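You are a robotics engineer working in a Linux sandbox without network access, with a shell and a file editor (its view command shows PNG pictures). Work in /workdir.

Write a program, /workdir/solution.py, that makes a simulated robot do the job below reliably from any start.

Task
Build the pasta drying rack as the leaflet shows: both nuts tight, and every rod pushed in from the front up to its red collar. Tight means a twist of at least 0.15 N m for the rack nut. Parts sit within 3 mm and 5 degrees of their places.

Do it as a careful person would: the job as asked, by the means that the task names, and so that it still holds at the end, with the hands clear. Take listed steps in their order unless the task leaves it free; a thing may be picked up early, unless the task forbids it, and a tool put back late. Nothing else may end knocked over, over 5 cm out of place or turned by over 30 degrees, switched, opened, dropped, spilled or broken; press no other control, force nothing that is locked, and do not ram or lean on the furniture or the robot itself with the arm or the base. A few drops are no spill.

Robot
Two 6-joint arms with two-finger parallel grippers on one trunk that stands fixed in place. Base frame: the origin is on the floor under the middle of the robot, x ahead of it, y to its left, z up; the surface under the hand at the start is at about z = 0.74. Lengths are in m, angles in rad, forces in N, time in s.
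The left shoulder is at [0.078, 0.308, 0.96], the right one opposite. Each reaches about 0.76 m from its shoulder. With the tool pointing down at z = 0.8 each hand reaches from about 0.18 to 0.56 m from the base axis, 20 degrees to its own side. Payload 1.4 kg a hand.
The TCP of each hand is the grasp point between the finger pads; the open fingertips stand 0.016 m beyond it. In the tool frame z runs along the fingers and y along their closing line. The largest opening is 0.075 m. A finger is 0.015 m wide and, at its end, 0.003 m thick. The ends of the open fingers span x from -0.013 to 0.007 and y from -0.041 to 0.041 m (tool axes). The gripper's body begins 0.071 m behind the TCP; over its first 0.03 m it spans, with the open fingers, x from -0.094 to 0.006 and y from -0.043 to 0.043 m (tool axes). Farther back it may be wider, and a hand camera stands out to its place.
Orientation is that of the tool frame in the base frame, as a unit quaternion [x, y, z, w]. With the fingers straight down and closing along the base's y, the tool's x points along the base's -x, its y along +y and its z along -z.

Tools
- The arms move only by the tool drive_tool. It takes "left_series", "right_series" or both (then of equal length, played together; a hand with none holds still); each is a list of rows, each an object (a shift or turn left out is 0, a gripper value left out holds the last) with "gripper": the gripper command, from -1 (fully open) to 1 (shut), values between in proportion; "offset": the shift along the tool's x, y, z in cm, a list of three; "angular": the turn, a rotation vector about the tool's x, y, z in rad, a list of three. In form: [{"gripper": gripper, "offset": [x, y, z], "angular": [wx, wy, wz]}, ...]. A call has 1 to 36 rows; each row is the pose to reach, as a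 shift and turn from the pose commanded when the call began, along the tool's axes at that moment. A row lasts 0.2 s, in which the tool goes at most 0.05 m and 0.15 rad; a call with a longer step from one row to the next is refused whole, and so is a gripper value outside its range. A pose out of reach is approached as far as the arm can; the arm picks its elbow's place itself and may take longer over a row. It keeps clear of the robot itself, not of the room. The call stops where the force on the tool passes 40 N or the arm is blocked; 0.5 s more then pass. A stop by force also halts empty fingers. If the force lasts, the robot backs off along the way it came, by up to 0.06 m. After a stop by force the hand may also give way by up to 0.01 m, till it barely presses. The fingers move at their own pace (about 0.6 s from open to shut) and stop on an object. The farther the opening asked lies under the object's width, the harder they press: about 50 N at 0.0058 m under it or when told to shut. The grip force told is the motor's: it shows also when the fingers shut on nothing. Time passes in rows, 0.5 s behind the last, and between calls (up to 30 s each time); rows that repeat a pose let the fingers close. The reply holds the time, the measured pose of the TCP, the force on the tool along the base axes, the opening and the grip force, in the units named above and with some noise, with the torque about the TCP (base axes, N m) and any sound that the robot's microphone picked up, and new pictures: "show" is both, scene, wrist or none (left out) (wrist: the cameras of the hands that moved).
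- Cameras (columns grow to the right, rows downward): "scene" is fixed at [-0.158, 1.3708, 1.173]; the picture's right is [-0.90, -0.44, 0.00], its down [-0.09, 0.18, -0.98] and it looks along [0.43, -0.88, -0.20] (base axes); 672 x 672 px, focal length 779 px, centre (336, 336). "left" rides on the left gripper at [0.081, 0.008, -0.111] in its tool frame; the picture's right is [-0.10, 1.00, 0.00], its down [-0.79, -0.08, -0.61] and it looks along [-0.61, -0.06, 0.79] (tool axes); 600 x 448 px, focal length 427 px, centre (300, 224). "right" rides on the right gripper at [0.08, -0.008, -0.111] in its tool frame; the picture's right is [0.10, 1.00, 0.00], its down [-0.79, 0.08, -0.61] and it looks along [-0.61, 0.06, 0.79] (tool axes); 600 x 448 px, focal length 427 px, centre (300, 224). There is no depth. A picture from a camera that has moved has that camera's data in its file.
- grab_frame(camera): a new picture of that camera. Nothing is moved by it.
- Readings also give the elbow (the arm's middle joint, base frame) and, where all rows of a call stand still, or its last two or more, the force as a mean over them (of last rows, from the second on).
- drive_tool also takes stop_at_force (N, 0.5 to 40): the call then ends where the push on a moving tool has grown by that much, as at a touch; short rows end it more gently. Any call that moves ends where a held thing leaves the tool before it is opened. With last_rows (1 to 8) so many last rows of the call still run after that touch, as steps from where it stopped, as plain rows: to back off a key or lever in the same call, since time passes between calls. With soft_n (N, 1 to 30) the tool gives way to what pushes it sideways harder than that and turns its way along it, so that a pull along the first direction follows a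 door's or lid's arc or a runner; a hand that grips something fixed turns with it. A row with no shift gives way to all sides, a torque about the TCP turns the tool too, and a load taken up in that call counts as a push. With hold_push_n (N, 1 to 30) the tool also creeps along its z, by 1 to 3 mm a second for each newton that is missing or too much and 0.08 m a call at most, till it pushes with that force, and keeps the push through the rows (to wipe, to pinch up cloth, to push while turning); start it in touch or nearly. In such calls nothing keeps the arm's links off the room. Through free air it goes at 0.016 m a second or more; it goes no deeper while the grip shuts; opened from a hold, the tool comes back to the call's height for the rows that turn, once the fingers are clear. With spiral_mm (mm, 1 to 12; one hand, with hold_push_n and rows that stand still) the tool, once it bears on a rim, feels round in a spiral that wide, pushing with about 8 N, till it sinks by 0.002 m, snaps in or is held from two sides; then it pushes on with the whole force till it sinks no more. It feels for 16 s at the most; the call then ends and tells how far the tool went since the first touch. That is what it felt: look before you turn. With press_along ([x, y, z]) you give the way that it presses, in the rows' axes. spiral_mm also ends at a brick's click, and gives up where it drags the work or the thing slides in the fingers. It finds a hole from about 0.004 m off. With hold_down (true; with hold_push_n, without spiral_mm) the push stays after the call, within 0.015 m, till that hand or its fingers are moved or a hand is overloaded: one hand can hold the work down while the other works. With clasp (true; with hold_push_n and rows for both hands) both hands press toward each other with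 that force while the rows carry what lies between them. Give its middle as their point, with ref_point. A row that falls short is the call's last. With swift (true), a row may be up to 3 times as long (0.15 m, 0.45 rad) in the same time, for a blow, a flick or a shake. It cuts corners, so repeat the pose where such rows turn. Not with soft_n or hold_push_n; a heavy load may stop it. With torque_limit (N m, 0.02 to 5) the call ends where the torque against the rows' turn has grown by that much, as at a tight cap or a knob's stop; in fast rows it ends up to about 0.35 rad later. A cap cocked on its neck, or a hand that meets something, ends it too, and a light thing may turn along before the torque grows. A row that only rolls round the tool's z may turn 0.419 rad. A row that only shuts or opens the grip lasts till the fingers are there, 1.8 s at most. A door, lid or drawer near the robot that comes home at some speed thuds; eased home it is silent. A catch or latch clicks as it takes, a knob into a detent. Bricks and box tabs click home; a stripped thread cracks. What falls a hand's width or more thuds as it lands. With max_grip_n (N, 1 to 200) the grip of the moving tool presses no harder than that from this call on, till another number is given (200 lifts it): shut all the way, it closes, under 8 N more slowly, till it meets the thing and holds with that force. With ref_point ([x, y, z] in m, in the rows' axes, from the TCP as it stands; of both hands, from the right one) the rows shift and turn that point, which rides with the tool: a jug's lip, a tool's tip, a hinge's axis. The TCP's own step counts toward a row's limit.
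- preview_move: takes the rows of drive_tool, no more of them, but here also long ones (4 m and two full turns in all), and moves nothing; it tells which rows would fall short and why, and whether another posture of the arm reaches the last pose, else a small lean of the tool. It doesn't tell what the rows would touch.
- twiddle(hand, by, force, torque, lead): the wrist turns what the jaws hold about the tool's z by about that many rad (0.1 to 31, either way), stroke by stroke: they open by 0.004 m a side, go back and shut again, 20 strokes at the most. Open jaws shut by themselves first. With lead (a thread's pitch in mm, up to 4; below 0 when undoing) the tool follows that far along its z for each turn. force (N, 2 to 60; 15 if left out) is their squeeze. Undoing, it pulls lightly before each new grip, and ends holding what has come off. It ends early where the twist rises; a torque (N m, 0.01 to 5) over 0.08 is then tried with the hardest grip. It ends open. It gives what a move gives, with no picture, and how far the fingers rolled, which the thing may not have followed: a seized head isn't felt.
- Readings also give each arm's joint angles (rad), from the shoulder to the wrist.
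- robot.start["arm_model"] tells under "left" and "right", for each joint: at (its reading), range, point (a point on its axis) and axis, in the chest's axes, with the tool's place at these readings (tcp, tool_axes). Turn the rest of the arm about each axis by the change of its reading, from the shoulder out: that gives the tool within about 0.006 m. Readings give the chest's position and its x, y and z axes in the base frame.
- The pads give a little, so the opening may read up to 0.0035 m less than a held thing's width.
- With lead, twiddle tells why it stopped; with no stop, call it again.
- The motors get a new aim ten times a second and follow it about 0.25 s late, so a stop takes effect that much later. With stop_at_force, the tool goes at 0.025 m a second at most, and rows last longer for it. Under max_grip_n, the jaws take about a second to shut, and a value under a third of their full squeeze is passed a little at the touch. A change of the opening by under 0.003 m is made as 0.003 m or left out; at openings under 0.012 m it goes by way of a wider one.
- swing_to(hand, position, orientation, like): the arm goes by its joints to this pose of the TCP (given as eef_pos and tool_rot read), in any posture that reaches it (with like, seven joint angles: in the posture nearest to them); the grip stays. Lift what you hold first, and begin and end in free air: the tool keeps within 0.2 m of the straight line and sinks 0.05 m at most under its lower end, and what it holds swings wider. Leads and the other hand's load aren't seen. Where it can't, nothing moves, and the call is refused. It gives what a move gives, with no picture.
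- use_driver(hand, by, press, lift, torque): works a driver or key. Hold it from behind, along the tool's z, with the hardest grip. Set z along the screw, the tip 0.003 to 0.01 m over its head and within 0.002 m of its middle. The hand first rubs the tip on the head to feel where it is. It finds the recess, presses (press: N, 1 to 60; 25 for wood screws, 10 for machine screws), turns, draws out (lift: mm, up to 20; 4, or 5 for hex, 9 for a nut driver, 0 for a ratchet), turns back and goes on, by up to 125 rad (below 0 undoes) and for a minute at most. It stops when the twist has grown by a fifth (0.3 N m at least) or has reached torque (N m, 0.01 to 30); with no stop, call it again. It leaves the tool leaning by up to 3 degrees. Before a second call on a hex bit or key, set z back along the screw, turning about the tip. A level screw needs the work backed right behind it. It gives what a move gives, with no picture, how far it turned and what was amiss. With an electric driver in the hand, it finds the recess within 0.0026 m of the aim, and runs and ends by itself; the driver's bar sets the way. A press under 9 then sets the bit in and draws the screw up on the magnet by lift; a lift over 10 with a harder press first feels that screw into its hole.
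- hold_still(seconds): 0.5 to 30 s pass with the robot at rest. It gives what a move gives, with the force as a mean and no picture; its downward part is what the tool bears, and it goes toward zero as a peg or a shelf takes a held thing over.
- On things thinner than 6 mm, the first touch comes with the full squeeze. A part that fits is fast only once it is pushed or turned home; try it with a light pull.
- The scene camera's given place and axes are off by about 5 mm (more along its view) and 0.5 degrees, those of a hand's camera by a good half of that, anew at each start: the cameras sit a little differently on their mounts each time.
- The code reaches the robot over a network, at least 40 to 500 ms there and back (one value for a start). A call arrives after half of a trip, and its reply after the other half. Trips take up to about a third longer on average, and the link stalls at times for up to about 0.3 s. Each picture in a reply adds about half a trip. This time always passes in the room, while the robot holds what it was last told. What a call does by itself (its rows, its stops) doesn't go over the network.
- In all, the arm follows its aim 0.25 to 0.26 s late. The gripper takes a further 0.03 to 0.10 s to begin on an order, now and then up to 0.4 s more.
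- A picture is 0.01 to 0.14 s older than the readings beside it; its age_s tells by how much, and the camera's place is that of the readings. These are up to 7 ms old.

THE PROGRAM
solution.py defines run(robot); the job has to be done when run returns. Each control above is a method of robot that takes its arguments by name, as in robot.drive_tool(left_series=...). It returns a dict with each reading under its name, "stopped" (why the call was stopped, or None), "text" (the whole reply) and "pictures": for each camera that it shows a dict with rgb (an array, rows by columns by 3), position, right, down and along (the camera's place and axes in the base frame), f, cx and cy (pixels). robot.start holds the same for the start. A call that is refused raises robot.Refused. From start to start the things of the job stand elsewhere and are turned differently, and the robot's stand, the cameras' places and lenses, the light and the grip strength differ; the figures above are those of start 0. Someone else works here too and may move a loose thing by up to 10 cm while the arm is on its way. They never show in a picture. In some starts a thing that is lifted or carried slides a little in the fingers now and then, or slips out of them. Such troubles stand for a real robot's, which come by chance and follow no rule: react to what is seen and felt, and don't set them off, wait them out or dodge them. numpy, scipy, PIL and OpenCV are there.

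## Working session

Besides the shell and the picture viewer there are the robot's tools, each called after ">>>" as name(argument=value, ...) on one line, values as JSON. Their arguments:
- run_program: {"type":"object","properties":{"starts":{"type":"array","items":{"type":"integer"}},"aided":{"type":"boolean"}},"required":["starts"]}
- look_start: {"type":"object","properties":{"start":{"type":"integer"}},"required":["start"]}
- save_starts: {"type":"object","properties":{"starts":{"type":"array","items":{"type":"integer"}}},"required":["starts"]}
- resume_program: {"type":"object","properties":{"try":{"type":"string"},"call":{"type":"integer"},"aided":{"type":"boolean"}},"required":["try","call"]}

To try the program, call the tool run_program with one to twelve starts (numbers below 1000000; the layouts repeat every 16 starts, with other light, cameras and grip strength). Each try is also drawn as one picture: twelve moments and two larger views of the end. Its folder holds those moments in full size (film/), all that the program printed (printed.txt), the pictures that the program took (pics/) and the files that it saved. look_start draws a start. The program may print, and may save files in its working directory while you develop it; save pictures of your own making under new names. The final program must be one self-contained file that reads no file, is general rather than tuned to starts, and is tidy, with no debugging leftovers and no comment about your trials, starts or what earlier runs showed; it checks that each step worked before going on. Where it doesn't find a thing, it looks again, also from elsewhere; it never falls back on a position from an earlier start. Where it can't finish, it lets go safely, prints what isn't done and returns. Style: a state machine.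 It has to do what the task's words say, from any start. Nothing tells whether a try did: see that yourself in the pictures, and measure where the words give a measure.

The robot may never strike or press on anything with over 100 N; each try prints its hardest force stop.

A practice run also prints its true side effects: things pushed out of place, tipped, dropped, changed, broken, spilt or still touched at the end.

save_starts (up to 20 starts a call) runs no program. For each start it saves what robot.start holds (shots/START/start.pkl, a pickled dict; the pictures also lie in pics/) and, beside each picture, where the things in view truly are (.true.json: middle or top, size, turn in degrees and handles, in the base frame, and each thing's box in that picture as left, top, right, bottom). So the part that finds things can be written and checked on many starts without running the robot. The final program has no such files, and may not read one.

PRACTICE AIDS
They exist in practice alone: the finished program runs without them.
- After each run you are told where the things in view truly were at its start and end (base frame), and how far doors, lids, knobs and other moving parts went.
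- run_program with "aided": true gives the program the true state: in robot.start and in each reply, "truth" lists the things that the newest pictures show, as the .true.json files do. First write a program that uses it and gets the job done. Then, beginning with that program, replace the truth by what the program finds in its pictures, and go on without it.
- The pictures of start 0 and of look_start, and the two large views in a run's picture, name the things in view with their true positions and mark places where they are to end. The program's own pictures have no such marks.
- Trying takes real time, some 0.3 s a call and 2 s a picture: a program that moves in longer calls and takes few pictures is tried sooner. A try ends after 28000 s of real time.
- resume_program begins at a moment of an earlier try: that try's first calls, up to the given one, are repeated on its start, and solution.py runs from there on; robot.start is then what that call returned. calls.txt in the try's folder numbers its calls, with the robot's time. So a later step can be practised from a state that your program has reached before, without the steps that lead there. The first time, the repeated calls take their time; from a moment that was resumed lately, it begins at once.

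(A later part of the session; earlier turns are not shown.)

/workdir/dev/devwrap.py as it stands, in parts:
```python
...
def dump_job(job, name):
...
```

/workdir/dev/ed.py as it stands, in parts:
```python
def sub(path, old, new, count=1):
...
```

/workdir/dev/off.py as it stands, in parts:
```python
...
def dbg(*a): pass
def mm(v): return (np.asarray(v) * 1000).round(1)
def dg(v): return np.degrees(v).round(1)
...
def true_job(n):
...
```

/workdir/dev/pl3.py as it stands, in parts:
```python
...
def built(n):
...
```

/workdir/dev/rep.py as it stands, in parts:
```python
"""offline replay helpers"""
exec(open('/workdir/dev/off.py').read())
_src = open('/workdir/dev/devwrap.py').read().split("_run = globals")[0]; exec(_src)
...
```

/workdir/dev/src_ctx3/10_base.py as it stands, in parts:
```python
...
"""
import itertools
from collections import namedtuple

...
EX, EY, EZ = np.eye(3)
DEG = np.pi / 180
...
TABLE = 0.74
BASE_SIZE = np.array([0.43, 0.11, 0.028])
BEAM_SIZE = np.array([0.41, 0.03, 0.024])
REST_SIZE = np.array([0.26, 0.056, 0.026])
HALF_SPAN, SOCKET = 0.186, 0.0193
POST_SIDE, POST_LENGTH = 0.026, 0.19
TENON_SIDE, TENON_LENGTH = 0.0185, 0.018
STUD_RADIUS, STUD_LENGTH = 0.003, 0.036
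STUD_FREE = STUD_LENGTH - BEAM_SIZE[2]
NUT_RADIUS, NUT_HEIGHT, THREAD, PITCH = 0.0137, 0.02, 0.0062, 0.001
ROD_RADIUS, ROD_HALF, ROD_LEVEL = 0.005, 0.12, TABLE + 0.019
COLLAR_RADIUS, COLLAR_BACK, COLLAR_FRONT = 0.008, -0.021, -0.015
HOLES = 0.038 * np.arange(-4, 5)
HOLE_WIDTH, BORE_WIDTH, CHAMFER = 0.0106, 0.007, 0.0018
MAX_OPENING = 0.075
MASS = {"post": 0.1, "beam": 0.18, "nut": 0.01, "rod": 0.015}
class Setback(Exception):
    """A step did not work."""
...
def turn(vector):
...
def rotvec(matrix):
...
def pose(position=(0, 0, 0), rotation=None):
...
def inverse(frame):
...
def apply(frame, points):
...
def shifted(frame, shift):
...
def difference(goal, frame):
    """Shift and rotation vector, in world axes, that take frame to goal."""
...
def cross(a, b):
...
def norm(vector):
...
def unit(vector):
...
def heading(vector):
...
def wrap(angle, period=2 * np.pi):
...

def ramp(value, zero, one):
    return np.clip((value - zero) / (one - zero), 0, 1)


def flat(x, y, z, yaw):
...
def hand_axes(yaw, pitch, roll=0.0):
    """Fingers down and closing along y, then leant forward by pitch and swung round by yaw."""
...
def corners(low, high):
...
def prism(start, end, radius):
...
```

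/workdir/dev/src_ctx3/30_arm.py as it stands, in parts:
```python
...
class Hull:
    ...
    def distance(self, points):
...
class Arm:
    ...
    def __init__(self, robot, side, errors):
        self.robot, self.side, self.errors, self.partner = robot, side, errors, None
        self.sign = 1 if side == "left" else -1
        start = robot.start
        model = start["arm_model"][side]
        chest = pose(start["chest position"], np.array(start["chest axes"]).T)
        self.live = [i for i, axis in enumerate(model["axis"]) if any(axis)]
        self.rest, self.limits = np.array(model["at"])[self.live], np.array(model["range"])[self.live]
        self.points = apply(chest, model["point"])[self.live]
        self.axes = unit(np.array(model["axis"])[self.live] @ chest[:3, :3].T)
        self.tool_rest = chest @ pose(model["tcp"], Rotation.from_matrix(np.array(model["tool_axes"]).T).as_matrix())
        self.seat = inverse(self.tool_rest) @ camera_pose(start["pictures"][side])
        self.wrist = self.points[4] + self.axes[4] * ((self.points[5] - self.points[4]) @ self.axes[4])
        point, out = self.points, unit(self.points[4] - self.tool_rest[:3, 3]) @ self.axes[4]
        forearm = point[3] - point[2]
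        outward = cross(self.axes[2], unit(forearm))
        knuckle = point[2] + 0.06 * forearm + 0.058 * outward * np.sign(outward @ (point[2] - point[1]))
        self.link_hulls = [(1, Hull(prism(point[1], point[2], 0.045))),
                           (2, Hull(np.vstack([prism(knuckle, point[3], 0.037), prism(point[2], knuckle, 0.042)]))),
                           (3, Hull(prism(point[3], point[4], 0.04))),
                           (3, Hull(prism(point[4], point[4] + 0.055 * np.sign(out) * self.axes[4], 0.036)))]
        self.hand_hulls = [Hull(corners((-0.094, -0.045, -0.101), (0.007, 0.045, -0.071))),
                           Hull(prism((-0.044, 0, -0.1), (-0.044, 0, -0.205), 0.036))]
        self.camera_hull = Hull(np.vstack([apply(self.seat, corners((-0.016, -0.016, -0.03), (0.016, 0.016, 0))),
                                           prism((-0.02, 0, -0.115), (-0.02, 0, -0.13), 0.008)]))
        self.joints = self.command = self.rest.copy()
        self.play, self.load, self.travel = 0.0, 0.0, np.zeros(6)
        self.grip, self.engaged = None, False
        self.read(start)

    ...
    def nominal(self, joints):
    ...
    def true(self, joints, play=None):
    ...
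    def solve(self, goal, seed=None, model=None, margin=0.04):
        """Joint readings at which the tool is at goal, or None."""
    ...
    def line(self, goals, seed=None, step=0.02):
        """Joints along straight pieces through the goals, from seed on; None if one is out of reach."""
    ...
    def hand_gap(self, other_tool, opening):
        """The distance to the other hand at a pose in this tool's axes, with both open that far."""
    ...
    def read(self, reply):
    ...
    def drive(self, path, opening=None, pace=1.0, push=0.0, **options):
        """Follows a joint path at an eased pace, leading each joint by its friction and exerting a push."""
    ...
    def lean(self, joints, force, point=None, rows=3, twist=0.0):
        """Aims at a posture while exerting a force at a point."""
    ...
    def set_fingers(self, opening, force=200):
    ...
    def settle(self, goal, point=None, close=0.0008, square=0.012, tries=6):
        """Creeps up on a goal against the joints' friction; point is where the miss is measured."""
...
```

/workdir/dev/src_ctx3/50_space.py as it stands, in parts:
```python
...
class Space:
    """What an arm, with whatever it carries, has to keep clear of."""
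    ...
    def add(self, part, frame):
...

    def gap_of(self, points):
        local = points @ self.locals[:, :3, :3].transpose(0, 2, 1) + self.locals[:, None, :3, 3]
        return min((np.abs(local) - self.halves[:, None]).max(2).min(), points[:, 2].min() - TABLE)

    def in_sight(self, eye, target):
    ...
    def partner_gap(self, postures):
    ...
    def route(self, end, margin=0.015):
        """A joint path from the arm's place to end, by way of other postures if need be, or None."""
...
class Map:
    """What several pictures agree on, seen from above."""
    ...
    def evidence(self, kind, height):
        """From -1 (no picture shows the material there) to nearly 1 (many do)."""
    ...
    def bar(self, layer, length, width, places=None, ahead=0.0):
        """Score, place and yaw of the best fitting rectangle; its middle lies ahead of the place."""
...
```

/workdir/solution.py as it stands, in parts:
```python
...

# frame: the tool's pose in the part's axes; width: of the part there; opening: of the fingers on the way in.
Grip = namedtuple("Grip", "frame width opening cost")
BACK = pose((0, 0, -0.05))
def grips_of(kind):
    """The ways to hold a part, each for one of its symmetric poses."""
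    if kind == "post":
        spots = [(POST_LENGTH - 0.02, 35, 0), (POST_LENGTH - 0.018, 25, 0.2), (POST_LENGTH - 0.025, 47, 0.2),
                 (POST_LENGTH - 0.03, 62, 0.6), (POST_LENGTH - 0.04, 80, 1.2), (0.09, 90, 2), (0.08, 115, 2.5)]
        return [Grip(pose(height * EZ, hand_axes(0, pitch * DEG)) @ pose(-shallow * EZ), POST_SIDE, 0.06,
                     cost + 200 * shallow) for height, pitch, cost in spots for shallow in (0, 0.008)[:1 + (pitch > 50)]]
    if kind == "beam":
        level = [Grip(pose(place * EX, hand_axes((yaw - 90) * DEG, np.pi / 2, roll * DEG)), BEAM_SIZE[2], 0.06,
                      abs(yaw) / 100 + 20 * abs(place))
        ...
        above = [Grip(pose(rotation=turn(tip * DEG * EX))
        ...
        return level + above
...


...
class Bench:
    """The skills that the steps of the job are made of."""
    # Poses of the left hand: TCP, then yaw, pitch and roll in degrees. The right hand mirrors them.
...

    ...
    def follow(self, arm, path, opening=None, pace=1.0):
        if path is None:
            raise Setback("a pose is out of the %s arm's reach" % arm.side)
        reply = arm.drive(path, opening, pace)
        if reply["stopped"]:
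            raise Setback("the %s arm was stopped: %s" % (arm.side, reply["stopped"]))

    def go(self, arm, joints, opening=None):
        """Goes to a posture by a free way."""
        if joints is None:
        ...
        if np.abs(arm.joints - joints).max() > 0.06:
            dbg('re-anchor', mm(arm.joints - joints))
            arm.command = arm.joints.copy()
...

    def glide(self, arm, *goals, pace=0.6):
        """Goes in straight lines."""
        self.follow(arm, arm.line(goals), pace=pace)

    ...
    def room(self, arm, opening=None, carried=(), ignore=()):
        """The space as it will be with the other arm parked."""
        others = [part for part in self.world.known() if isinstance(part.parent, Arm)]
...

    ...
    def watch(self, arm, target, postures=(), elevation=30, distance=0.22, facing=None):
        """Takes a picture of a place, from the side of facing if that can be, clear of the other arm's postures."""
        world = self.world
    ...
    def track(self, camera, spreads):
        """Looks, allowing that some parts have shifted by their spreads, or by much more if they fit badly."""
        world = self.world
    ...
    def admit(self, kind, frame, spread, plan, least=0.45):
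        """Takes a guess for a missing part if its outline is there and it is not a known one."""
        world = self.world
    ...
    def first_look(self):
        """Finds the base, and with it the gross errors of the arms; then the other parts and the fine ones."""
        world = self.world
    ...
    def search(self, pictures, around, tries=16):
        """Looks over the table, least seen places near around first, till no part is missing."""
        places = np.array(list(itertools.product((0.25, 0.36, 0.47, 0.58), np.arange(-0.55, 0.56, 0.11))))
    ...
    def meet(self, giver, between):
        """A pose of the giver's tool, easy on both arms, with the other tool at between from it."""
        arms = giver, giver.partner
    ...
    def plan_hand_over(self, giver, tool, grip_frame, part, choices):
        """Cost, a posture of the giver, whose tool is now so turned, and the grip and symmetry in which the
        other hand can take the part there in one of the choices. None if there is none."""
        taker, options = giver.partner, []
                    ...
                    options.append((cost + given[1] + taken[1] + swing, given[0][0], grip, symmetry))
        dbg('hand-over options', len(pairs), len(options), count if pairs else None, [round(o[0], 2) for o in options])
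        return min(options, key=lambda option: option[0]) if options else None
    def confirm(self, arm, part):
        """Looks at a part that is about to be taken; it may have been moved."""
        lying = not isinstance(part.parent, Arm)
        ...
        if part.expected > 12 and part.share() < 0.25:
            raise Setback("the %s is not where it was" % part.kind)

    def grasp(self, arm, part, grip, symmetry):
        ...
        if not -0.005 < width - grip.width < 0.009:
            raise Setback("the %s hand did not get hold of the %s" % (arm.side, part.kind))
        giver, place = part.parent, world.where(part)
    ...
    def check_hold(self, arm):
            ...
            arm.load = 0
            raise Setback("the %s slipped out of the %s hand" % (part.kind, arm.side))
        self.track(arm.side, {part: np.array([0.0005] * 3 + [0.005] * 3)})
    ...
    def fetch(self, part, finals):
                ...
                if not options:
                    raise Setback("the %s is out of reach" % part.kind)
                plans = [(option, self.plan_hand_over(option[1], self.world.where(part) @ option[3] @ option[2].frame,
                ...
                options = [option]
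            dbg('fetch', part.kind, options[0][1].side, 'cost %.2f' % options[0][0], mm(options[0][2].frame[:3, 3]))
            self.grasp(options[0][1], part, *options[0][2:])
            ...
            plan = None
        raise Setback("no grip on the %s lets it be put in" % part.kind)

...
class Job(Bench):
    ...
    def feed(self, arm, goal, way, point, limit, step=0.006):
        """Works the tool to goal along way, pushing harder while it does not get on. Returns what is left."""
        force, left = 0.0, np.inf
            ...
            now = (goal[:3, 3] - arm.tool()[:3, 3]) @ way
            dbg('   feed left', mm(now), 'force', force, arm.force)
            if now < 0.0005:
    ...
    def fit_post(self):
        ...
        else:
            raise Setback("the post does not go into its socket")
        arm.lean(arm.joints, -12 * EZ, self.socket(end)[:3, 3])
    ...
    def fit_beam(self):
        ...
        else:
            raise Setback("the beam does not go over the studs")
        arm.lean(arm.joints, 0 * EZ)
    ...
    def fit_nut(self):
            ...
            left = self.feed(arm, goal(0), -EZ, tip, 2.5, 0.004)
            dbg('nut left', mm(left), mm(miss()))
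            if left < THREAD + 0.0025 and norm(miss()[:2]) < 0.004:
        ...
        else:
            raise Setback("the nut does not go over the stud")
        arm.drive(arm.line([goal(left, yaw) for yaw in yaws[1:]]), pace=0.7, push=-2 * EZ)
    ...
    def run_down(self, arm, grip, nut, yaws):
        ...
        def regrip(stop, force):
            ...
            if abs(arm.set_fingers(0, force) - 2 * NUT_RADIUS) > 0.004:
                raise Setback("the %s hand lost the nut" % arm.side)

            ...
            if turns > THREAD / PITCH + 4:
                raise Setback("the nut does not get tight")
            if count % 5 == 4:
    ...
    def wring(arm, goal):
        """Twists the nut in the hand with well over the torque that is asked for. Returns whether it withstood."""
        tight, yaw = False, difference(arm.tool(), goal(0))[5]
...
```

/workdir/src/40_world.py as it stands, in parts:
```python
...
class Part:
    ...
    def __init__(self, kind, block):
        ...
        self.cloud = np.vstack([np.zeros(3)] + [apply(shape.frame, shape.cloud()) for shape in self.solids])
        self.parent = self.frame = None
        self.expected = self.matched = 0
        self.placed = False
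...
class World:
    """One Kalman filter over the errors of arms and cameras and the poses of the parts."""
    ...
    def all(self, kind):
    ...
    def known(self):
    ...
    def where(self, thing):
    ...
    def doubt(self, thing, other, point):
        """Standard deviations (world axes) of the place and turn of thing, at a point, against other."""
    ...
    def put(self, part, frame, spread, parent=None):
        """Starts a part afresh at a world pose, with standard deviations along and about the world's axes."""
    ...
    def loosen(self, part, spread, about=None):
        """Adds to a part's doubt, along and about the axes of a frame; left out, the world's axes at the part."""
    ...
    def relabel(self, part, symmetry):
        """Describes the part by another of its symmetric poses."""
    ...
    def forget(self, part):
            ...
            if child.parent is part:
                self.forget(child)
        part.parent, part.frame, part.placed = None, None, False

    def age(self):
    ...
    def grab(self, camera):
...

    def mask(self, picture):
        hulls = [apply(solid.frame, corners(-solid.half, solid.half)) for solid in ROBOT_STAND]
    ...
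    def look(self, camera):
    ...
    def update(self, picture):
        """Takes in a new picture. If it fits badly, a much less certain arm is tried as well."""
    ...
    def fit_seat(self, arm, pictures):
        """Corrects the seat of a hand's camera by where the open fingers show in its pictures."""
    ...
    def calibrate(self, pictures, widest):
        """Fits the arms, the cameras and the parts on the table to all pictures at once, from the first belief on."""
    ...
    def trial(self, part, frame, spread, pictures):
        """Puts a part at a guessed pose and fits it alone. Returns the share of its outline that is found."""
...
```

```bash
cd /workdir; mkdir -p dev/src_ctx4 && cp src/* dev/src_ctx4/
python3 - <<'E'
exec(open('dev/ed.py').read())
sub('src/10_base.py', 'import itertools\n', 'import contextlib\nimport itertools\n')
sub('src/10_base.py', 'HOLES = 0.038', 'ROD_STROKE = ROD_HALF + BEAM_SIZE[1] / 2\nHOLES = 0.038')
sub('src/10_base.py', 'def ramp(', '''def cheapest(options):
    """The option whose first entry, its cost, is least; None if there is none."""
    return min(options, key=lambda option: option[0], default=None)


def ranked(options):
    return sorted(options, key=lambda option: option[0])


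def ramp(''')
sub('src/30_arm.py', 'self.grip, self.engaged = None, False', 'self.grip = self.retreat = None')
sub('src/30_arm.py', 'prism(point[1], point[2], 0.045)', 'prism(point[1] - 0.03 * unit(point[2] - point[1]), point[2], 0.044)')
sub('src/40_world.py', 'self.parent = self.frame = None\n', 'self.parent = self.frame = self.last_place = None\n')
sub('src/40_world.py', '''                self.forget(child)
''', '''                self.forget(child)
        part.last_place = self.where(part)[:3, 3]
''')
sub('src/40_world.py', '''    def mask(self, picture):''', '''    def probe(self, camera, part, spread, about):
        """Where a new picture puts a part that may have given way for now. The filter stays as it is."""
        picture = self.grab(camera)
        state, cover, frames = self.state.copy(), self.cover.copy(), [other.frame for other in self.parts]
        self.loosen(part, spread, about)
        self.update(picture)
        result = self.where(part)
        self.state[:], self.cover = state, cover
        for other, frame in zip(self.parts, frames):
            other.frame = frame
        return result

    def mask(self, picture):''')
sub('src/50_space.py', '''    def gap_of(self, points):''', '''    def gap_of(self, points):''')
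E
cat > src/60_skills.py <<'E'


# ---------------------------------------------------------------- grips

# frame: the tool's pose in the part's axes; width: of the part there; opening: of the fingers on the way in.
Grip = namedtuple("Grip", "frame width opening cost")
BACK = pose((0, 0, -0.05))


def grips_of(kind):
    """The ways to hold a part, each for one of its symmetric poses."""
    if kind == "post":
        spots = [(POST_LENGTH - 0.02, 35, 0), (POST_LENGTH - 0.018, 25, 0.2), (POST_LENGTH - 0.025, 47, 0.2),
                 (POST_LENGTH - 0.03, 62, 0.6), (POST_LENGTH - 0.04, 80, 1.2), (0.09, 90, 2), (0.08, 115, 2.5)]
        return [Grip(pose(height * EZ, hand_axes(0, pitch * DEG)) @ pose(-shallow * EZ), POST_SIDE, 0.06,
                     cost + 200 * shallow) for height, pitch, cost in spots for shallow in (0, 0.008)[:1 + (pitch > 50)]]
    if kind == "beam":
        level = [Grip(pose(place * EX, hand_axes((yaw - 90) * DEG, np.pi / 2, roll * DEG)), BEAM_SIZE[2], 0.06,
                      abs(yaw) / 100 + 20 * abs(place))
                 for place in (0, -0.038, 0.038) for yaw in (0, -15, 15, -30, 30) for roll in (-90, 90)]
        above = [Grip(pose(rotation=turn(tip * DEG * EX))
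                      @ pose((place, 0, 0.007 + abs(lean) / 15000 + abs(tip) / 2700), hand_axes(0, lean * DEG)),
                      BEAM_SIZE[1], 0.048 if tip else 0.06, abs(lean - 10) / 40 + abs(tip) / 8 + 6 * abs(place))
                 for place in (-0.065, 0.04) for lean in (15, 0, 30, -15) for tip in (0, -12, 12, -22, 22)]
        return level + above
    if kind == "nut":
        return [Grip(pose((0, 0, 0.012), hand_axes(0, pitch * DEG)) @ pose((0.002, 0, -0.0095)), 2 * NUT_RADIUS, 0.045,
                     abs(pitch - 22) / 30) for pitch in (0, 12, 25, 32, 38)]
    return [Grip(pose((place, 0, 0.005), hand_axes(0, pitch * DEG)), 2 * ROD_RADIUS, 0.021,
                 abs(pitch - 30) / 30 + cost) for place, cost in ((-0.042, 0), (0.05, 1.5))
            for pitch in (30, 15, 42, 0, -20)]


def symmetries_of(kind):
    if kind == "beam":
        return [pose(rotation=turn(np.pi * axis)) for axis in (0 * EX, EZ, EX, EY)]
    axis, count = {"post": (EZ, 4), "nut": (EZ, 18), "rod": (EX, 12)}[kind]
    return [pose(rotation=turn(2 * np.pi * k / count * axis)) for k in range(count)]


def rests_of(kind):
    """The poses in which a part stays on a level top, against a frame on that top."""
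    if kind == "post":
        return [pose((-POST_LENGTH / 2, 0, POST_SIDE / 2), turn(np.pi / 2 * EY))]
    if kind == "beam":
        return [pose(BEAM_SIZE[2] / 2 * EZ)]
    if kind == "nut":
        return [np.eye(4)]
    slope = (COLLAR_RADIUS - ROD_RADIUS) / (ROD_HALF - COLLAR_FRONT)
    return [pose((COLLAR_RADIUS + slope * COLLAR_FRONT) * EZ, turn(slope * EY))]


# ---------------------------------------------------------------- moving, looking, taking

# Standard deviations along and about the world's axes.
LYING = np.array([0.004, 0.004, 0.0001, 0.0002, 0.0002, 2 * DEG])
STANDING = np.array([0.004, 0.004, 0.0005, 0.005, 0.005, DEG])
SLIDE = np.array([0.0003] * 3 + [0.004] * 3)
NUDGED = np.array([0.0002, 0.0002, 0, 0, 0, 0.001])
STILL = np.zeros(6)


class Bench:
    """The skills that the steps of the job are made of."""
    # Poses of the left hand: TCP, then yaw, pitch and roll in degrees. The right hand mirrors them.
    HOME = ((0.25, 0.47, 1.0), 15, 10, 0)
    FIRST_VIEWS = [((0.30, 0.45, 0.98), 10, 10, -60), ((0.30, 0.38, 0.93), 10, 15, 0), ((0.27, 0.30, 0.90), -10, 0, 0),
                   ((0.28, 0.28, 0.92), -40, 55, 0), ((0.33, 0.18, 1.0), -30, 40, 40), ((0.30, 0.12, 1.02), -50, 45, -50),
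                   ((0.28, 0.15, 0.97), -10, 10, 0), ((0.27, 0.30, 0.98), -35, 15, 0)]

    def __init__(self, robot):
        self.robot = robot
        self.world = World(robot)
        self.arms = list(self.world.arms.values())
        self.base, self.beam, self.rest = (self.world.all(kind)[0] for kind in ("base", "beam", "rest"))
        self.posts, self.nuts, self.rods = (self.world.all(kind) for kind in ("post", "nut", "rod"))
        self.homes = {arm: self.posture(arm, self.HOME) for arm in self.arms}
        self.random = np.random.default_rng(0)
        self.first_poses = {}
        self.troubles = 0

    def whim(self):
        """Noise on the costs, so that what has just failed is tried in another way."""
        return self.random.uniform(0, 0.6 * self.troubles)

    # ---- motion

    @staticmethod
    def posture(arm, view, shift=0.0):
        (x, y, z), yaw, pitch, roll = view
        axes = hand_axes(arm.sign * yaw * DEG, pitch * DEG, arm.sign * roll * DEG)
        return arm.solve(shifted(pose((x, arm.sign * y, z), axes), shift))

    def held(self, arm):
        return next((part for part in self.world.known() if part.parent is arm), None)

    def feel_hold(self, arm):
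        part = self.held(arm)
        if part and arm.opening < 0.5 * arm.grip.width:
            self.world.forget(part)
            arm.load = 0
            raise Setback("the %s slipped out of the %s hand" % (part.kind, arm.side))

    def follow(self, arm, path, opening=None, pace=1.0, push=0.0):
        if path is None:
            raise Setback("the %s arm finds no way to a pose" % arm.side)
        stopped = arm.drive(path, opening, pace, push)["stopped"]
        self.feel_hold(arm)
        if stopped:
            raise Setback("the %s arm was stopped: %s" % (arm.side, stopped))

    def go(self, arm, joints, opening=None):
        """Goes to a posture by a free way."""
        if joints is None:
            raise Setback("a pose is out of the %s arm's reach" % arm.side)
        widest = max(arm.opening, opening or 0)
        path = Space(self.world, arm, opening=widest).route(joints)
        if path is None and self.is_idle(arm.partner) and joints is not self.homes[arm]:
            self.park(arm.partner)
            path = Space(self.world, arm, opening=widest).route(joints)
        self.follow(arm, path, opening)
        if np.abs(arm.joints - joints).max() > 0.06:
            dbg('re-anchor', mm(arm.joints - joints))
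            arm.command = arm.joints.copy()
            self.follow(arm, [joints])

    def glide(self, arm, *goals, pace=0.6, push=0.0):
        """Goes in straight lines."""
        self.follow(arm, arm.line(goals), pace=pace, push=push)

    def feed(self, arm, goal, way, point, limit, step=0.006):
        """Works the tool to goal along way, pushing harder while it does not get on. Returns what is left."""
        force, left = 0.0, np.inf
        while force <= limit:
            now = (goal[:3, 3] - arm.tool()[:3, 3]) @ way
            dbg('   feed left', mm(now), 'force', force, arm.force)
            if now < 0.0005:
                break
            force += 2.5 if now > left - 0.25 * step else 0
            left = now
            joints = arm.solve(shifted(goal, -way * max(0, left - step)), arm.joints, margin=0.01)
            if joints is None or arm.lean(joints, force * way, point, 2)["stopped"]:
                break
        self.feel_hold(arm)
        return (goal[:3, 3] - arm.tool()[:3, 3]) @ way

    def withdraw(self, arm):
        """Takes a hand that is at work straight back to where it can move freely."""
        goal, arm.retreat = arm.retreat, None
        if goal is not None:
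            self.glide(arm, goal, pace=0.5)

    def is_idle(self, arm):
        return self.held(arm) is None and arm.retreat is None

    def park(self, arm):
        if np.abs(arm.joints - self.homes[arm]).max() > 0.1:
            self.go(arm, self.homes[arm], None if self.held(arm) else MAX_OPENING)

    def make_room(self, arm, postures):
        postures = [joints for joints in postures if joints is not None]
        if postures and self.is_idle(arm.partner) and Space(self.world, arm).partner_gap(postures) < 0.03:
            self.park(arm.partner)

    @staticmethod
    def reach(space, tools, least=0.001):
        """A cost for their awkwardness and the postures for a run of tool poses, or None."""
        postures, limits = [], space.arm.limits
        for tool in tools:
            postures.append(space.arm.solve(tool, postures[-1] if postures else None, margin=0.04 + 5 * least))
            if postures[-1] is None:
                return None
        if not all(space.gap(joints) > least for joints in postures):
            return None
        slack = np.minimum(postures - limits[:, 0], limits[:, 1] - postures).min(0)
        return float(np.maximum(0, [0.3, 0.3, 0.9, 0.25, 0.5, 0.3] - slack).sum() * 4), postures

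    def room(self, arm, opening=None, carried=(), ignore=()):
        """The space as it will be with the other arm parked."""
        others = [part for part in self.world.known() if isinstance(part.parent, Arm)]
        return Space(self.world, arm, list(ignore) + others, list(carried), opening, self.homes[arm.partner])

    def is_clear(self, part, frame, least):
        """Whether a part that lies there is clear of the others, and of the cradles that the rods came in."""
        others = [apply(self.world.where(other), other.cloud) for other in self.world.known() if other is not part]
        others += [apply(shifted(place, side * EY), other.cloud) for other, place in self.first_poses.items()
                   if other.kind == "rod" for side in (-0.018, 0.018)]
        return all(solid.distance(apply(inverse(frame @ solid.frame), np.vstack(others))).min() > least
                   for solid in part.solids)

    # ---- looking

    def watch(self, arm, target, postures=(), elevation=30, distance=0.22, facing=None):
        """Takes a picture of a place, from the side of facing if that can be, clear of the other arm's postures."""
        world = self.world
        spaces = [Space(world, arm, opening=0.07, partner_at=joints) for joints in [None, *postures]]
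        near = heading(arm.points[0] - target)
        wanted = near if facing is None else heading(facing)
        views = itertools.product(near + np.arange(-100, 101, 12.5) * DEG, (10, 22, 35, 50, 65), (0, 0.05, 0.11, 0.19))
        for azimuth, rise, farther in sorted(views, key=lambda view: abs(wrap(view[0] - wanted)) * 1.5
                                             + abs(view[1] - elevation) / 20 + view[2] / 0.08 + self.whim()):
            eye = target + (distance + farther) * (turn(azimuth * EZ) @ turn(-rise * DEG * EY))[:, 0]
            axes = hand_axes(azimuth + np.pi, (62 - rise) * DEG)
            joints = arm.solve(pose(eye - axes @ arm.seat[:3, 3], axes), margin=0.06)
            if joints is None or not spaces[0].in_sight(eye, target):
                continue
            path = all(space.gap(joints) > 0.018 for space in spaces) and spaces[0].route(joints)
            if path:
                dbg('watch', arm.side, 'off', dg(wrap(azimuth - wanted)), 'rise', rise, farther)
                self.follow(arm, path, 0.07)
                return world.look(arm.side)
        return None

    def track(self, camera, spreads):
        """Looks, allowing that some parts have shifted by their spreads, or by much more if they fit badly."""
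        world = self.world
        picture = world.grab(camera)
        for part, spread in spreads.items():
            world.loosen(part, spread)
        world.update(picture)
        for part in spreads:
            if part.expected > 10 and part.share() < 0.45:
                world.recover(picture, part)
        return picture

    def find_base(self, plan):
        reachable = np.array(list(itertools.product(np.arange(0.25, 0.65, 0.005), np.arange(-0.3, 0.3, 0.005))))
        score, place, yaw = plan.bar(plan.evidence("brown", TABLE + 0.024), *BASE_SIZE[:2], reachable)
        dbg('base', score, place)
        if score > 0.5:
            yaw = np.pi / 2 + wrap(yaw - np.pi / 2, np.pi)
            self.world.put(self.base, flat(*place, TABLE + BASE_SIZE[2] / 2, yaw), LYING * [5, 5, 1, 1, 1, 2])

    def admit(self, kind, frame, spread, plan, least=0.45):
        """Takes a guess for a missing part if its outline is there and it is not a known one."""
        world = self.world
        part = next((part for part in world.all(kind) if part.frame is None), None)
        others = [world.where(other)[:3, 3] for other in world.all(kind) if other.frame is not None]
        apart = 0.012 if kind == "rod" else 0.024
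        if part and all(norm(other - frame[:3, 3]) > apart for other in others):
            last_place, share = part.last_place, world.trial(part, frame, spread, plan.pictures)
            dbg('admit', kind, frame[:2, 3], dg(heading(frame[:3, 0])), '%.2f' % share, part.expected)
            if share < least or any(norm(other - world.where(part)[:3, 3]) < apart for other in others):
                world.forget(part)
                part.last_place = last_place

    def find_parts(self, plan):
        missing = {part.kind for part in self.world.parts if part.frame is None}
        if "post" in missing:
            layers = np.array([plan.evidence("wood", TABLE + height) for height in (0.04, 0.065, 0.09, 0.13, 0.17)])
            for a, b in itertools.combinations(plan.spots((layers.min(0) + layers.mean(0)) / 2, 0.012, 0.2)[:4], 2):
                if abs(norm(a - b) - 0.18) < 0.02:
                    yaw = heading(a - b)
                    for place in (a, b):
                        self.admit("post", flat(*place, TABLE + REST_SIZE[2], yaw), STANDING, plan)
                    self.admit("rest", flat(*(a + b) / 2, TABLE + REST_SIZE[2] / 2, yaw), LYING, plan)
        if "beam" in missing:
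            score, place, yaw = plan.bar(plan.evidence("wood", TABLE + 0.018), *BEAM_SIZE[:2])
            if score > 0.6:
                self.admit("beam", flat(*place, TABLE + BEAM_SIZE[2] / 2, yaw), LYING, plan)
        if "nut" in missing:
            for place in plan.spots(plan.evidence("green", TABLE + 0.014), 0.012, 0.0):
                self.admit("nut", flat(*place, TABLE, 0), LYING, plan)
        if "rod" in missing:
            wood = np.maximum(plan.evidence("wood", ROD_LEVEL), plan.evidence("red", ROD_LEVEL))
            collar = (COLLAR_BACK + COLLAR_FRONT) / 2
            for place in plan.spots(plan.evidence("red", ROD_LEVEL), 0.005, -0.5):
                near = place + np.array(list(itertools.product((-0.002, 0, 0.002), repeat=2)))
                score, place, yaw = plan.bar(wood, 2 * ROD_HALF, ROD_RADIUS, near, -collar)
                if score > 0.6:
                    self.admit("rod", flat(*place, ROD_LEVEL, yaw) @ pose(-collar * EX),
                               [0.003, 0.003, 0.0003, 0.002, 0.002, 2 * DEG], plan)

    def missing(self):
        return [part for part in self.world.parts if part.frame is None and part.kind in MASS]

    def first_look(self):
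        """Finds the base, and with it the gross errors of the arms; then the other parts and the fine ones."""
        world = self.world
        for arm in self.arms:
            self.go(arm, self.homes[arm], MAX_OPENING)
        pictures = [world.grab("scene")]
        for arm in self.arms:
            for view in self.FIRST_VIEWS:
                joints = self.posture(arm, view, np.array([-0.01, 0, 0.03]) * self.whim())
                if joints is not None:
                    self.go(arm, joints)
                    pictures.append(world.grab(arm.side))
            self.park(arm)
            world.fit_seat(arm, [picture for picture in pictures if picture.camera == arm.side])
        self.find_base(Map(pictures))
        if self.base.frame is None:
            raise Setback("the base is not to be seen")
        world.calibrate(pictures, 60)
        for widest in (15, 8):
            self.find_parts(Map(pictures))
            world.calibrate(pictures, widest)
        return pictures

    def search(self, pictures, around, tries=16):
        """Looks over the table, least seen places near around first, till no part is missing."""
        places = np.array(list(itertools.product((0.25, 0.36, 0.47, 0.58), np.arange(-0.55, 0.56, 0.11))))
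        remote = np.linalg.norm(places[:, None] - np.array(around)[:, :2], axis=2).min(1) / 0.25
        for _ in range(tries):
            if not self.missing():
                return
            best = np.argmin(Map(pictures).views(places) + remote)
            remote[best] += 1
            for arm in sorted(filter(self.is_idle, self.arms), key=lambda arm: -arm.sign * places[best, 1]):
                picture = self.watch(arm, np.r_[places[best], TABLE], elevation=65, distance=0.3)
                if picture:
                    pictures.append(picture)
                    self.find_parts(Map(pictures))
                    break

    # ---- taking and laying down

    def pick_options(self, part, frame, choices):
        """Those of the choices (cost, arm, grip) in which a part at frame can be taken, best first."""
        options, spaces = [], {}
        for cost, arm, grip in ranked(choices):
            if len(options) >= 4 and cost > ranked(options)[3][0]:
                break
            if (arm, grip.opening) not in spaces:
                spaces[arm, grip.opening] = self.room(arm, grip.opening, ignore=[part])
                spaces[arm, grip.opening].add(part, frame)
            for symmetry in symmetries_of(part.kind):
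                tool = frame @ symmetry @ grip.frame
                if tool[2, 2] > 0.1 or (part.kind != "beam" and abs(tool[2, 1]) > 0.3):
                    continue
                found = self.reach(spaces[arm, grip.opening], [tool, tool @ BACK])
                if found and arm.solve(shifted(tool, 0.05 * EZ), found[1][0]) is not None:
                    options.append((cost + found[0] + self.whim(), arm, grip, symmetry))
        return ranked(options)

    def meet(self, giver, between):
        """A pose of the giver's tool, easy on both arms, with the other tool at between from it."""
        arms = giver, giver.partner
        place = self.random.uniform((0.27, -0.12, 0.88), (0.45, 0.12, 1.15))
        easy = np.concatenate([(0.6 * arm.sign, 0, 1.9, 0, np.pi / 2, 0) for arm in arms])
        easy += self.random.normal(0, 1, 12) * np.tile([0.2, 0.2, 0.2, 0.5, 0.4, 0.9], 2)
        joints, weights = easy.copy(), np.r_[[100] * 3, [30] * 3, [12] * 3, np.tile([1, 0.5, 1, 1, 1.5, 0.7], 2)]
        for _ in range(12):
            (first, *screws), (second, *others) = arms[0].nominal(joints[:6]), arms[1].nominal(joints[6:])
            goal = first @ between
            own, other = (np.hstack([cross(axes, frame[:3, 3] - points), axes]).T
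                          for frame, (points, axes) in ((goal, screws), (second, others)))
            slopes = np.vstack([np.hstack([-own, other]), np.hstack([0 * own, other])[:3], np.eye(12)])
            miss = np.r_[difference(goal, second), place - second[:3, 3], easy - joints]
            step = np.linalg.lstsq(slopes * weights[:, None], miss * weights, rcond=None)[0]
            joints += step / max(1, np.abs(step).max() / 0.6)
        return arms[0].nominal(joints[:6])[0]

    def plan_hand_over(self, giver, tool, grip_frame, part, choices):
        """Cost, a posture of the giver, whose tool is now so turned, and the grip and symmetry in which the
        other hand can take the part there in one of the choices. None if there is none."""
        taker, options = giver.partner, []
        pairs = [(cost, grip, symmetry, inverse(grip_frame) @ symmetry @ grip.frame)
                 for cost, arm, grip in ranked(choices) if arm is taker for symmetry in symmetries_of(part.kind)]
        pairs = [pair for pair in pairs if giver.hand_gap(pair[3], pair[1].opening) > 0.012]
        carrying = self.room(giver, carried=[(part, inverse(grip_frame))], opening=0.06)
        for count in range(600 if pairs else 0):
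            if len(options) >= 8 or (options and count > 150):
                break
            cost, grip, symmetry, between = pairs[int(len(pairs) * self.random.random() ** 2)]
            meeting = self.meet(giver, between)
            given = self.reach(carrying, [meeting, meeting @ BACK], 0.008)
            if given and carrying.gap(given[1][0]) > 0.02:
                space = Space(self.world, taker, [part], [], grip.opening, given[1][0])
                space.add(part, meeting @ inverse(grip_frame))
                taken = self.reach(space, [meeting @ between, meeting @ between @ BACK], 0.002)
                if taken:
                    swing = norm(difference(meeting, tool)[3:])
                    options.append((cost + given[0] + taken[0] + swing, given[1][0], grip, symmetry))
        dbg('hand-over options', len(pairs), len(options), count if pairs else None, [round(o[0], 2) for o in options])
        return cheapest(options)

    def confirm(self, arm, part):
        """Looks at a part that is about to be taken; it may have been moved."""
        in_hand = isinstance(part.parent, Arm)
        self.track(arm.side, {part: np.array([1, 1, 1, 5, 5, 5] if in_hand else [1, 1, 0, 0, 0, 5]) * 0.0005})
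        dbg('confirm', part.kind, part.matched, part.expected)
        if part.expected > 12 and part.share() < 0.25:
            if not in_hand:
                self.world.forget(part)
            raise Setback("the %s is not where it was" % part.kind)

    def grasp(self, arm, part, grip, symmetry):
        """Shuts a hand on a part; the other hand lets go if it holds it."""
        world = self.world
        world.relabel(part, symmetry)

        def goal():
            return world.where(part) @ grip.frame

        postures = [arm.solve(goal() @ BACK), arm.solve(goal())]
        self.make_room(arm, postures)
        self.go(arm, postures[0], grip.opening)
        self.confirm(arm, part)
        arm.grip, arm.retreat = grip, goal() @ BACK
        self.glide(arm, goal() @ pose((0, 0, -0.025)))
        self.confirm(arm, part)
        self.glide(arm, goal() @ pose((0, 0, -0.015)), goal(), pace=0.4)
        arm.settle(goal(), close=0.0013, square=0.03, tries=3)
        width = arm.set_fingers(0)
        dbg('grasp', part.kind, arm.side, 'width', mm(width), 'miss', mm((inverse(goal()) @ arm.tool())[:3, 3]))
        if not -0.005 < width - grip.width < 0.009:
            raise Setback("the %s hand did not get hold of the %s" % (arm.side, part.kind))
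        giver, closing = part.parent, arm.tool()[:3, 1]
        frame = shifted(world.where(part), closing * ((arm.tool()[:3, 3] - goal()[:3, 3]) @ closing))
        world.put(part, frame, [0.0012] * 3 + [0.025] * 3, arm)
        arm.load, arm.retreat = MASS[part.kind], None
        if isinstance(giver, Arm):
            self.let_go(giver)

    def check_hold(self, arm):
        self.feel_hold(arm)
        self.track(arm.side, {self.held(arm): np.array([0.0005] * 3 + [0.005] * 3)})

    def let_go(self, arm, retreat=None):
        arm.load, arm.retreat = 0, arm.tool() @ BACK if retreat is None else retreat
        arm.set_fingers(arm.grip.opening)
        self.withdraw(arm)

    def pick_up(self, part, finals, every):
        """Lifts a part in one of the final grips, or else in the one from which it is best handed over."""
        frame = self.world.where(part)
        option, hand_over = cheapest(self.pick_options(part, frame, finals)), None
        if option is None:
            options = [option for arm in self.arms for option in
                       self.pick_options(part, frame, [choice for choice in every if choice[1] is arm])[:2]]
            if not options:
                raise Setback("the %s is out of reach" % part.kind)
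            plans = [self.plan_hand_over(arm, frame @ symmetry @ grip.frame, grip.frame, part, finals)
                     for _, arm, grip, symmetry in options]
            option, hand_over = min(zip(options, plans), key=lambda pair: pair[0][0] + (pair[1] or [100])[0])
        cost, arm, grip, symmetry = option
        dbg('pick', part.kind, arm.side, 'cost %.2f' % cost, mm(grip.frame[:3, 3]), dg(np.arccos(-grip.frame[2, 2])))
        self.grasp(arm, part, grip, symmetry)
        arm.retreat = shifted(arm.tool(), 0.05 * EZ)
        self.withdraw(arm)
        self.check_hold(arm)
        return hand_over

    def lay_down(self, arm, choices=()):
        """Lays the held part on a free spot among the others, where it is best taken in one of the choices."""
        world, part, options = self.world, self.held(arm), []
        space = self.room(arm, arm.grip.opening)
        places = np.array([frame[:3, 3] for frame in self.first_poses.values()])
        poses = [rest @ symmetry for rest in rests_of(part.kind) for symmetry in symmetries_of(part.kind)]
        poses = [frame for frame in poses if (frame @ inverse(part.frame))[2, 2] < -0.4]
        for _ in range(2000 if poses else 0):
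            x, y, _ = self.random.dirichlet([0.1] * len(places)) @ places
            frame = flat(x, y, TABLE, self.random.uniform(-np.pi, np.pi)) @ poses[self.random.integers(len(poses))]
            tool = frame @ inverse(part.frame)
            found = self.is_clear(part, frame, 0.03) and self.reach(space, [shifted(tool, 0.04 * EZ), tool, tool @ BACK], -0.003)
            if found:
                options.append((found[0] + (cheapest(self.pick_options(part, frame, choices)) or [100])[0], found[1], frame))
            if len(options) >= 12:
                break
        if not options:
            raise Setback("there is no room to lay the %s down" % part.kind)
        cost, postures, frame = cheapest(options)
        dbg('lay down', part.kind, mm(frame[:3, 3]), cost)
        self.make_room(arm, postures)
        self.go(arm, postures[0])
        self.check_hold(arm)
        arm.retreat, goal = arm.tool(), frame @ inverse(part.frame)
        self.glide(arm, shifted(goal, 0.006 * EZ), pace=0.4)
        self.feed(arm, shifted(goal, -0.002 * EZ), -EZ, None, 2.5, 0.004)
        world.put(part, frame, LYING)
        self.let_go(arm)
        self.track(arm.side, {part: STILL})

    def fetch(self, part, plan):
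        """Gets a part into a grip for which plan(arm, grip, least gap) finds a way to put it in, passing it
        from hand to hand or laying it down if need be. Returns the arm and that way."""
        every = [(grip.cost, arm, grip) for arm in self.arms for grip in grips_of(part.kind)]
        finals = [(cost + way[0], arm, grip) for cost, arm, grip in every for way in [plan(arm, grip, 0.003)] if way]
        if not finals:
            raise Setback("neither arm can bring the %s to its place" % part.kind)
        for _ in range(5):
            hand_over = None if isinstance(part.parent, Arm) else self.pick_up(part, finals, every)
            arm, grip_frame = part.parent, inverse(part.frame)
            way = plan(arm, arm.grip._replace(frame=grip_frame), -0.002)
            if way:
                return arm, way
            hand_over = (hand_over or self.plan_hand_over(arm, arm.tool(), grip_frame, part, finals)
                         or self.plan_hand_over(arm, arm.tool(), grip_frame, part, every))
            if hand_over is None:
                self.lay_down(arm, finals + [(20 + cost, *choice) for cost, *choice in every])
                continue
            self.make_room(arm, hand_over[1:2])
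            self.go(arm, hand_over[1])
            self.check_hold(arm)
            self.track("scene", {part: STILL})
            self.grasp(arm.partner, part, *hand_over[2:])
            self.check_hold(arm.partner)
        raise Setback("no grip on the %s lets it be put in" % part.kind)
E
cat > src/70_job.py <<'E'


# ---------------------------------------------------------------- the job

class Job(Bench):
    """The leaflet's steps as a state machine. A state does one piece of work and checks it; the next state
    follows from what is then known to be done. A setback leads to RECOVER, too many of them to STOP."""
    MOST_TROUBLES, MOST_SETBACKS = 7, 40

    def __init__(self, robot):
        super().__init__(robot)
        self.setbacks = 0
        self.searched = self.shifted = self.checked = False

    def run(self):
        states = {"SURVEY": self.survey, "SEARCH": self.look_for_parts, "SHIFT": self.shift_base,
                  "POST": self.fit_post, "BEAM": self.fit_beam, "NUT": self.fit_nut, "TIGHTEN": self.tighten,
                  "ROD": self.fit_rod, "PRESS": self.press_rod, "CHECK": self.check, "RECOVER": self.recover}
        state = "SURVEY"
        while state not in ("DONE", "STOP"):
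            dbg('=====', state, 'call', self.robot.n, 't', self.robot.last['clock']); dump_job(self, 'c%d' % self.robot.n)
            try:
                states[state]()
            except (Setback, self.robot.Refused) as setback:
                print("%s: %s" % (state, setback))
                dbg('!!!!! SETBACK', state, setback, 'call', self.robot.n)
                self.troubles, self.setbacks = self.troubles + 1, self.setbacks + 1
                state = "RECOVER" if self.troubles < self.MOST_TROUBLES and self.setbacks < self.MOST_SETBACKS else "STOP"
            else:
                self.troubles *= state in ("RECOVER", "SEARCH")
                state = self.next_state()
        self.finish()

    def next_state(self):
        def in_work(parts, hosts):
            return any(part.parent in hosts and not part.placed for part in parts)

        def left(parts):
            return not all(part.placed for part in parts)

        due = {"SURVEY": not self.first_poses, "SEARCH": self.missing() and not self.searched, "SHIFT": not self.shifted,
               "POST": left(self.posts), "BEAM": left([self.beam]),
               "TIGHTEN": in_work(self.nuts, self.posts), "NUT": left(self.nuts),
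               "PRESS": in_work(self.rods, [self.beam]), "ROD": left(self.rods), "CHECK": not self.checked}
        return next((state for state, is_due in due.items() if is_due), "DONE")

    # ---- finding the parts, and setbacks

    def survey(self):
        pictures, frame = self.first_look(), self.world.where(self.base)
        self.search(pictures, apply(frame, [(end * 0.33, out, 0) for end in (-1, 1) for out in (-0.04, 0.13)]))
        self.first_poses = {part: self.world.where(part) for part in self.world.known()}

    def look_for_parts(self):
        around = [self.world.where(self.base)[:3, 3] if part.last_place is None else part.last_place
                  for part in self.missing()]
        self.search([self.world.look("scene")], around)
        self.searched = True

    def free(self, arm):
        if arm.retreat is not None and not self.held(arm):
            arm.set_fingers(arm.grip.opening)
        self.withdraw(arm)

    def recover(self):
        self.searched = False
        for arm in self.arms:
            self.free(arm)
            if self.held(arm):
                self.check_hold(arm)
        self.track("scene", {self.base: NUDGED * 3})

    def finish(self):
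        for arm in self.arms:
            with contextlib.suppress(Setback, self.robot.Refused):
                self.free(arm)
            with contextlib.suppress(Setback, self.robot.Refused):
                if self.held(arm):
                    self.lay_down(arm)
                self.park(arm)
        undone = [part.kind for part in self.world.parts if part.kind in MASS and not part.placed]
        if undone or not self.checked:
            print("Not done:", ", ".join("%d x %s" % (undone.count(kind), kind) for kind in MASS if kind in undone)
                  or "the last check")
        else:
            print("The rack is built.")

    # ---- making the base's place workable

    def strain(self, base):
        """By how much a rack on a base at this pose would be too near for the rods or too far for the nuts."""
        shoulders = np.array([arm.true(arm.joints)[1][0, :2] for arm in self.arms])
        tails = apply(base, [(hole, ROD_STROKE + ROD_HALF + out, 0) for hole in HOLES for out in (0.012, -0.03, -0.07)])
        studs = apply(base, [(end * HALF_SPAN, 0, 0) for end in (-1, 1)])
        near, far = (np.linalg.norm(points[:, None, :2] - shoulders, axis=2).min(1) for points in (tails, studs))
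        return max(0.0, 0.075 - near.min()) + max(0.0, far.max() - 0.515)

    def push_options(self, frame, way, length):
        """(cost, arm, tool at the start, tool at the end) for pushing the base by the middle of a side."""
        side = frame[:3, 3] - way * (np.abs(way @ frame[:3, :3]) @ BASE_SIZE / 2) + 0.012 * EZ
        tips = np.vstack([corners((-0.013, -0.003, 0.016), (0.007, 0.003, 0.016)),
                          corners((-0.023, -0.007, 0), (0.007, 0.007, 0))])
        for arm in self.arms:
            before, after = self.room(arm, 0), self.room(arm, 0, ignore=[self.base])
            for yaw, pitch in itertools.product((0, -30, 30, -60, 60), (0, 12, 25)):
                axes = hand_axes(heading(side - arm.points[0]) + yaw * DEG, pitch * DEG)
                touch = pose(side - way * (tips @ axes.T @ way).max(), axes)
                start, end = shifted(touch, -0.012 * way), shifted(touch, length * way)
                found = self.reach(before, [shifted(start, 0.05 * EZ), start], 0.003), self.reach(after, [end], 0.003)
                if all(found):
                    yield found[0][0] + found[1][0] + abs(yaw) / 100 - pitch / 50, arm, start, end

    def shift_base(self):
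        """Pushes the base a little if the rack could not be built where it lies."""
        frame, options = self.world.where(self.base), []
        self.shifted = True
        dbg('strain', mm(self.strain(frame)))
        for way, length in itertools.product([sign * axis for sign in (-1, 1) for axis in frame[:3, :2].T], (0.02, 0.03, 0.04)):
            goal = shifted(frame, length * way)
            if self.strain(goal) < self.strain(frame) - 0.003 and self.is_clear(self.base, goal, 0.008):
                options += [(1000 * self.strain(goal) + 50 * length + cost, way, *rest)
                            for cost, *rest in self.push_options(frame, way, length)]
        if not options:
            return
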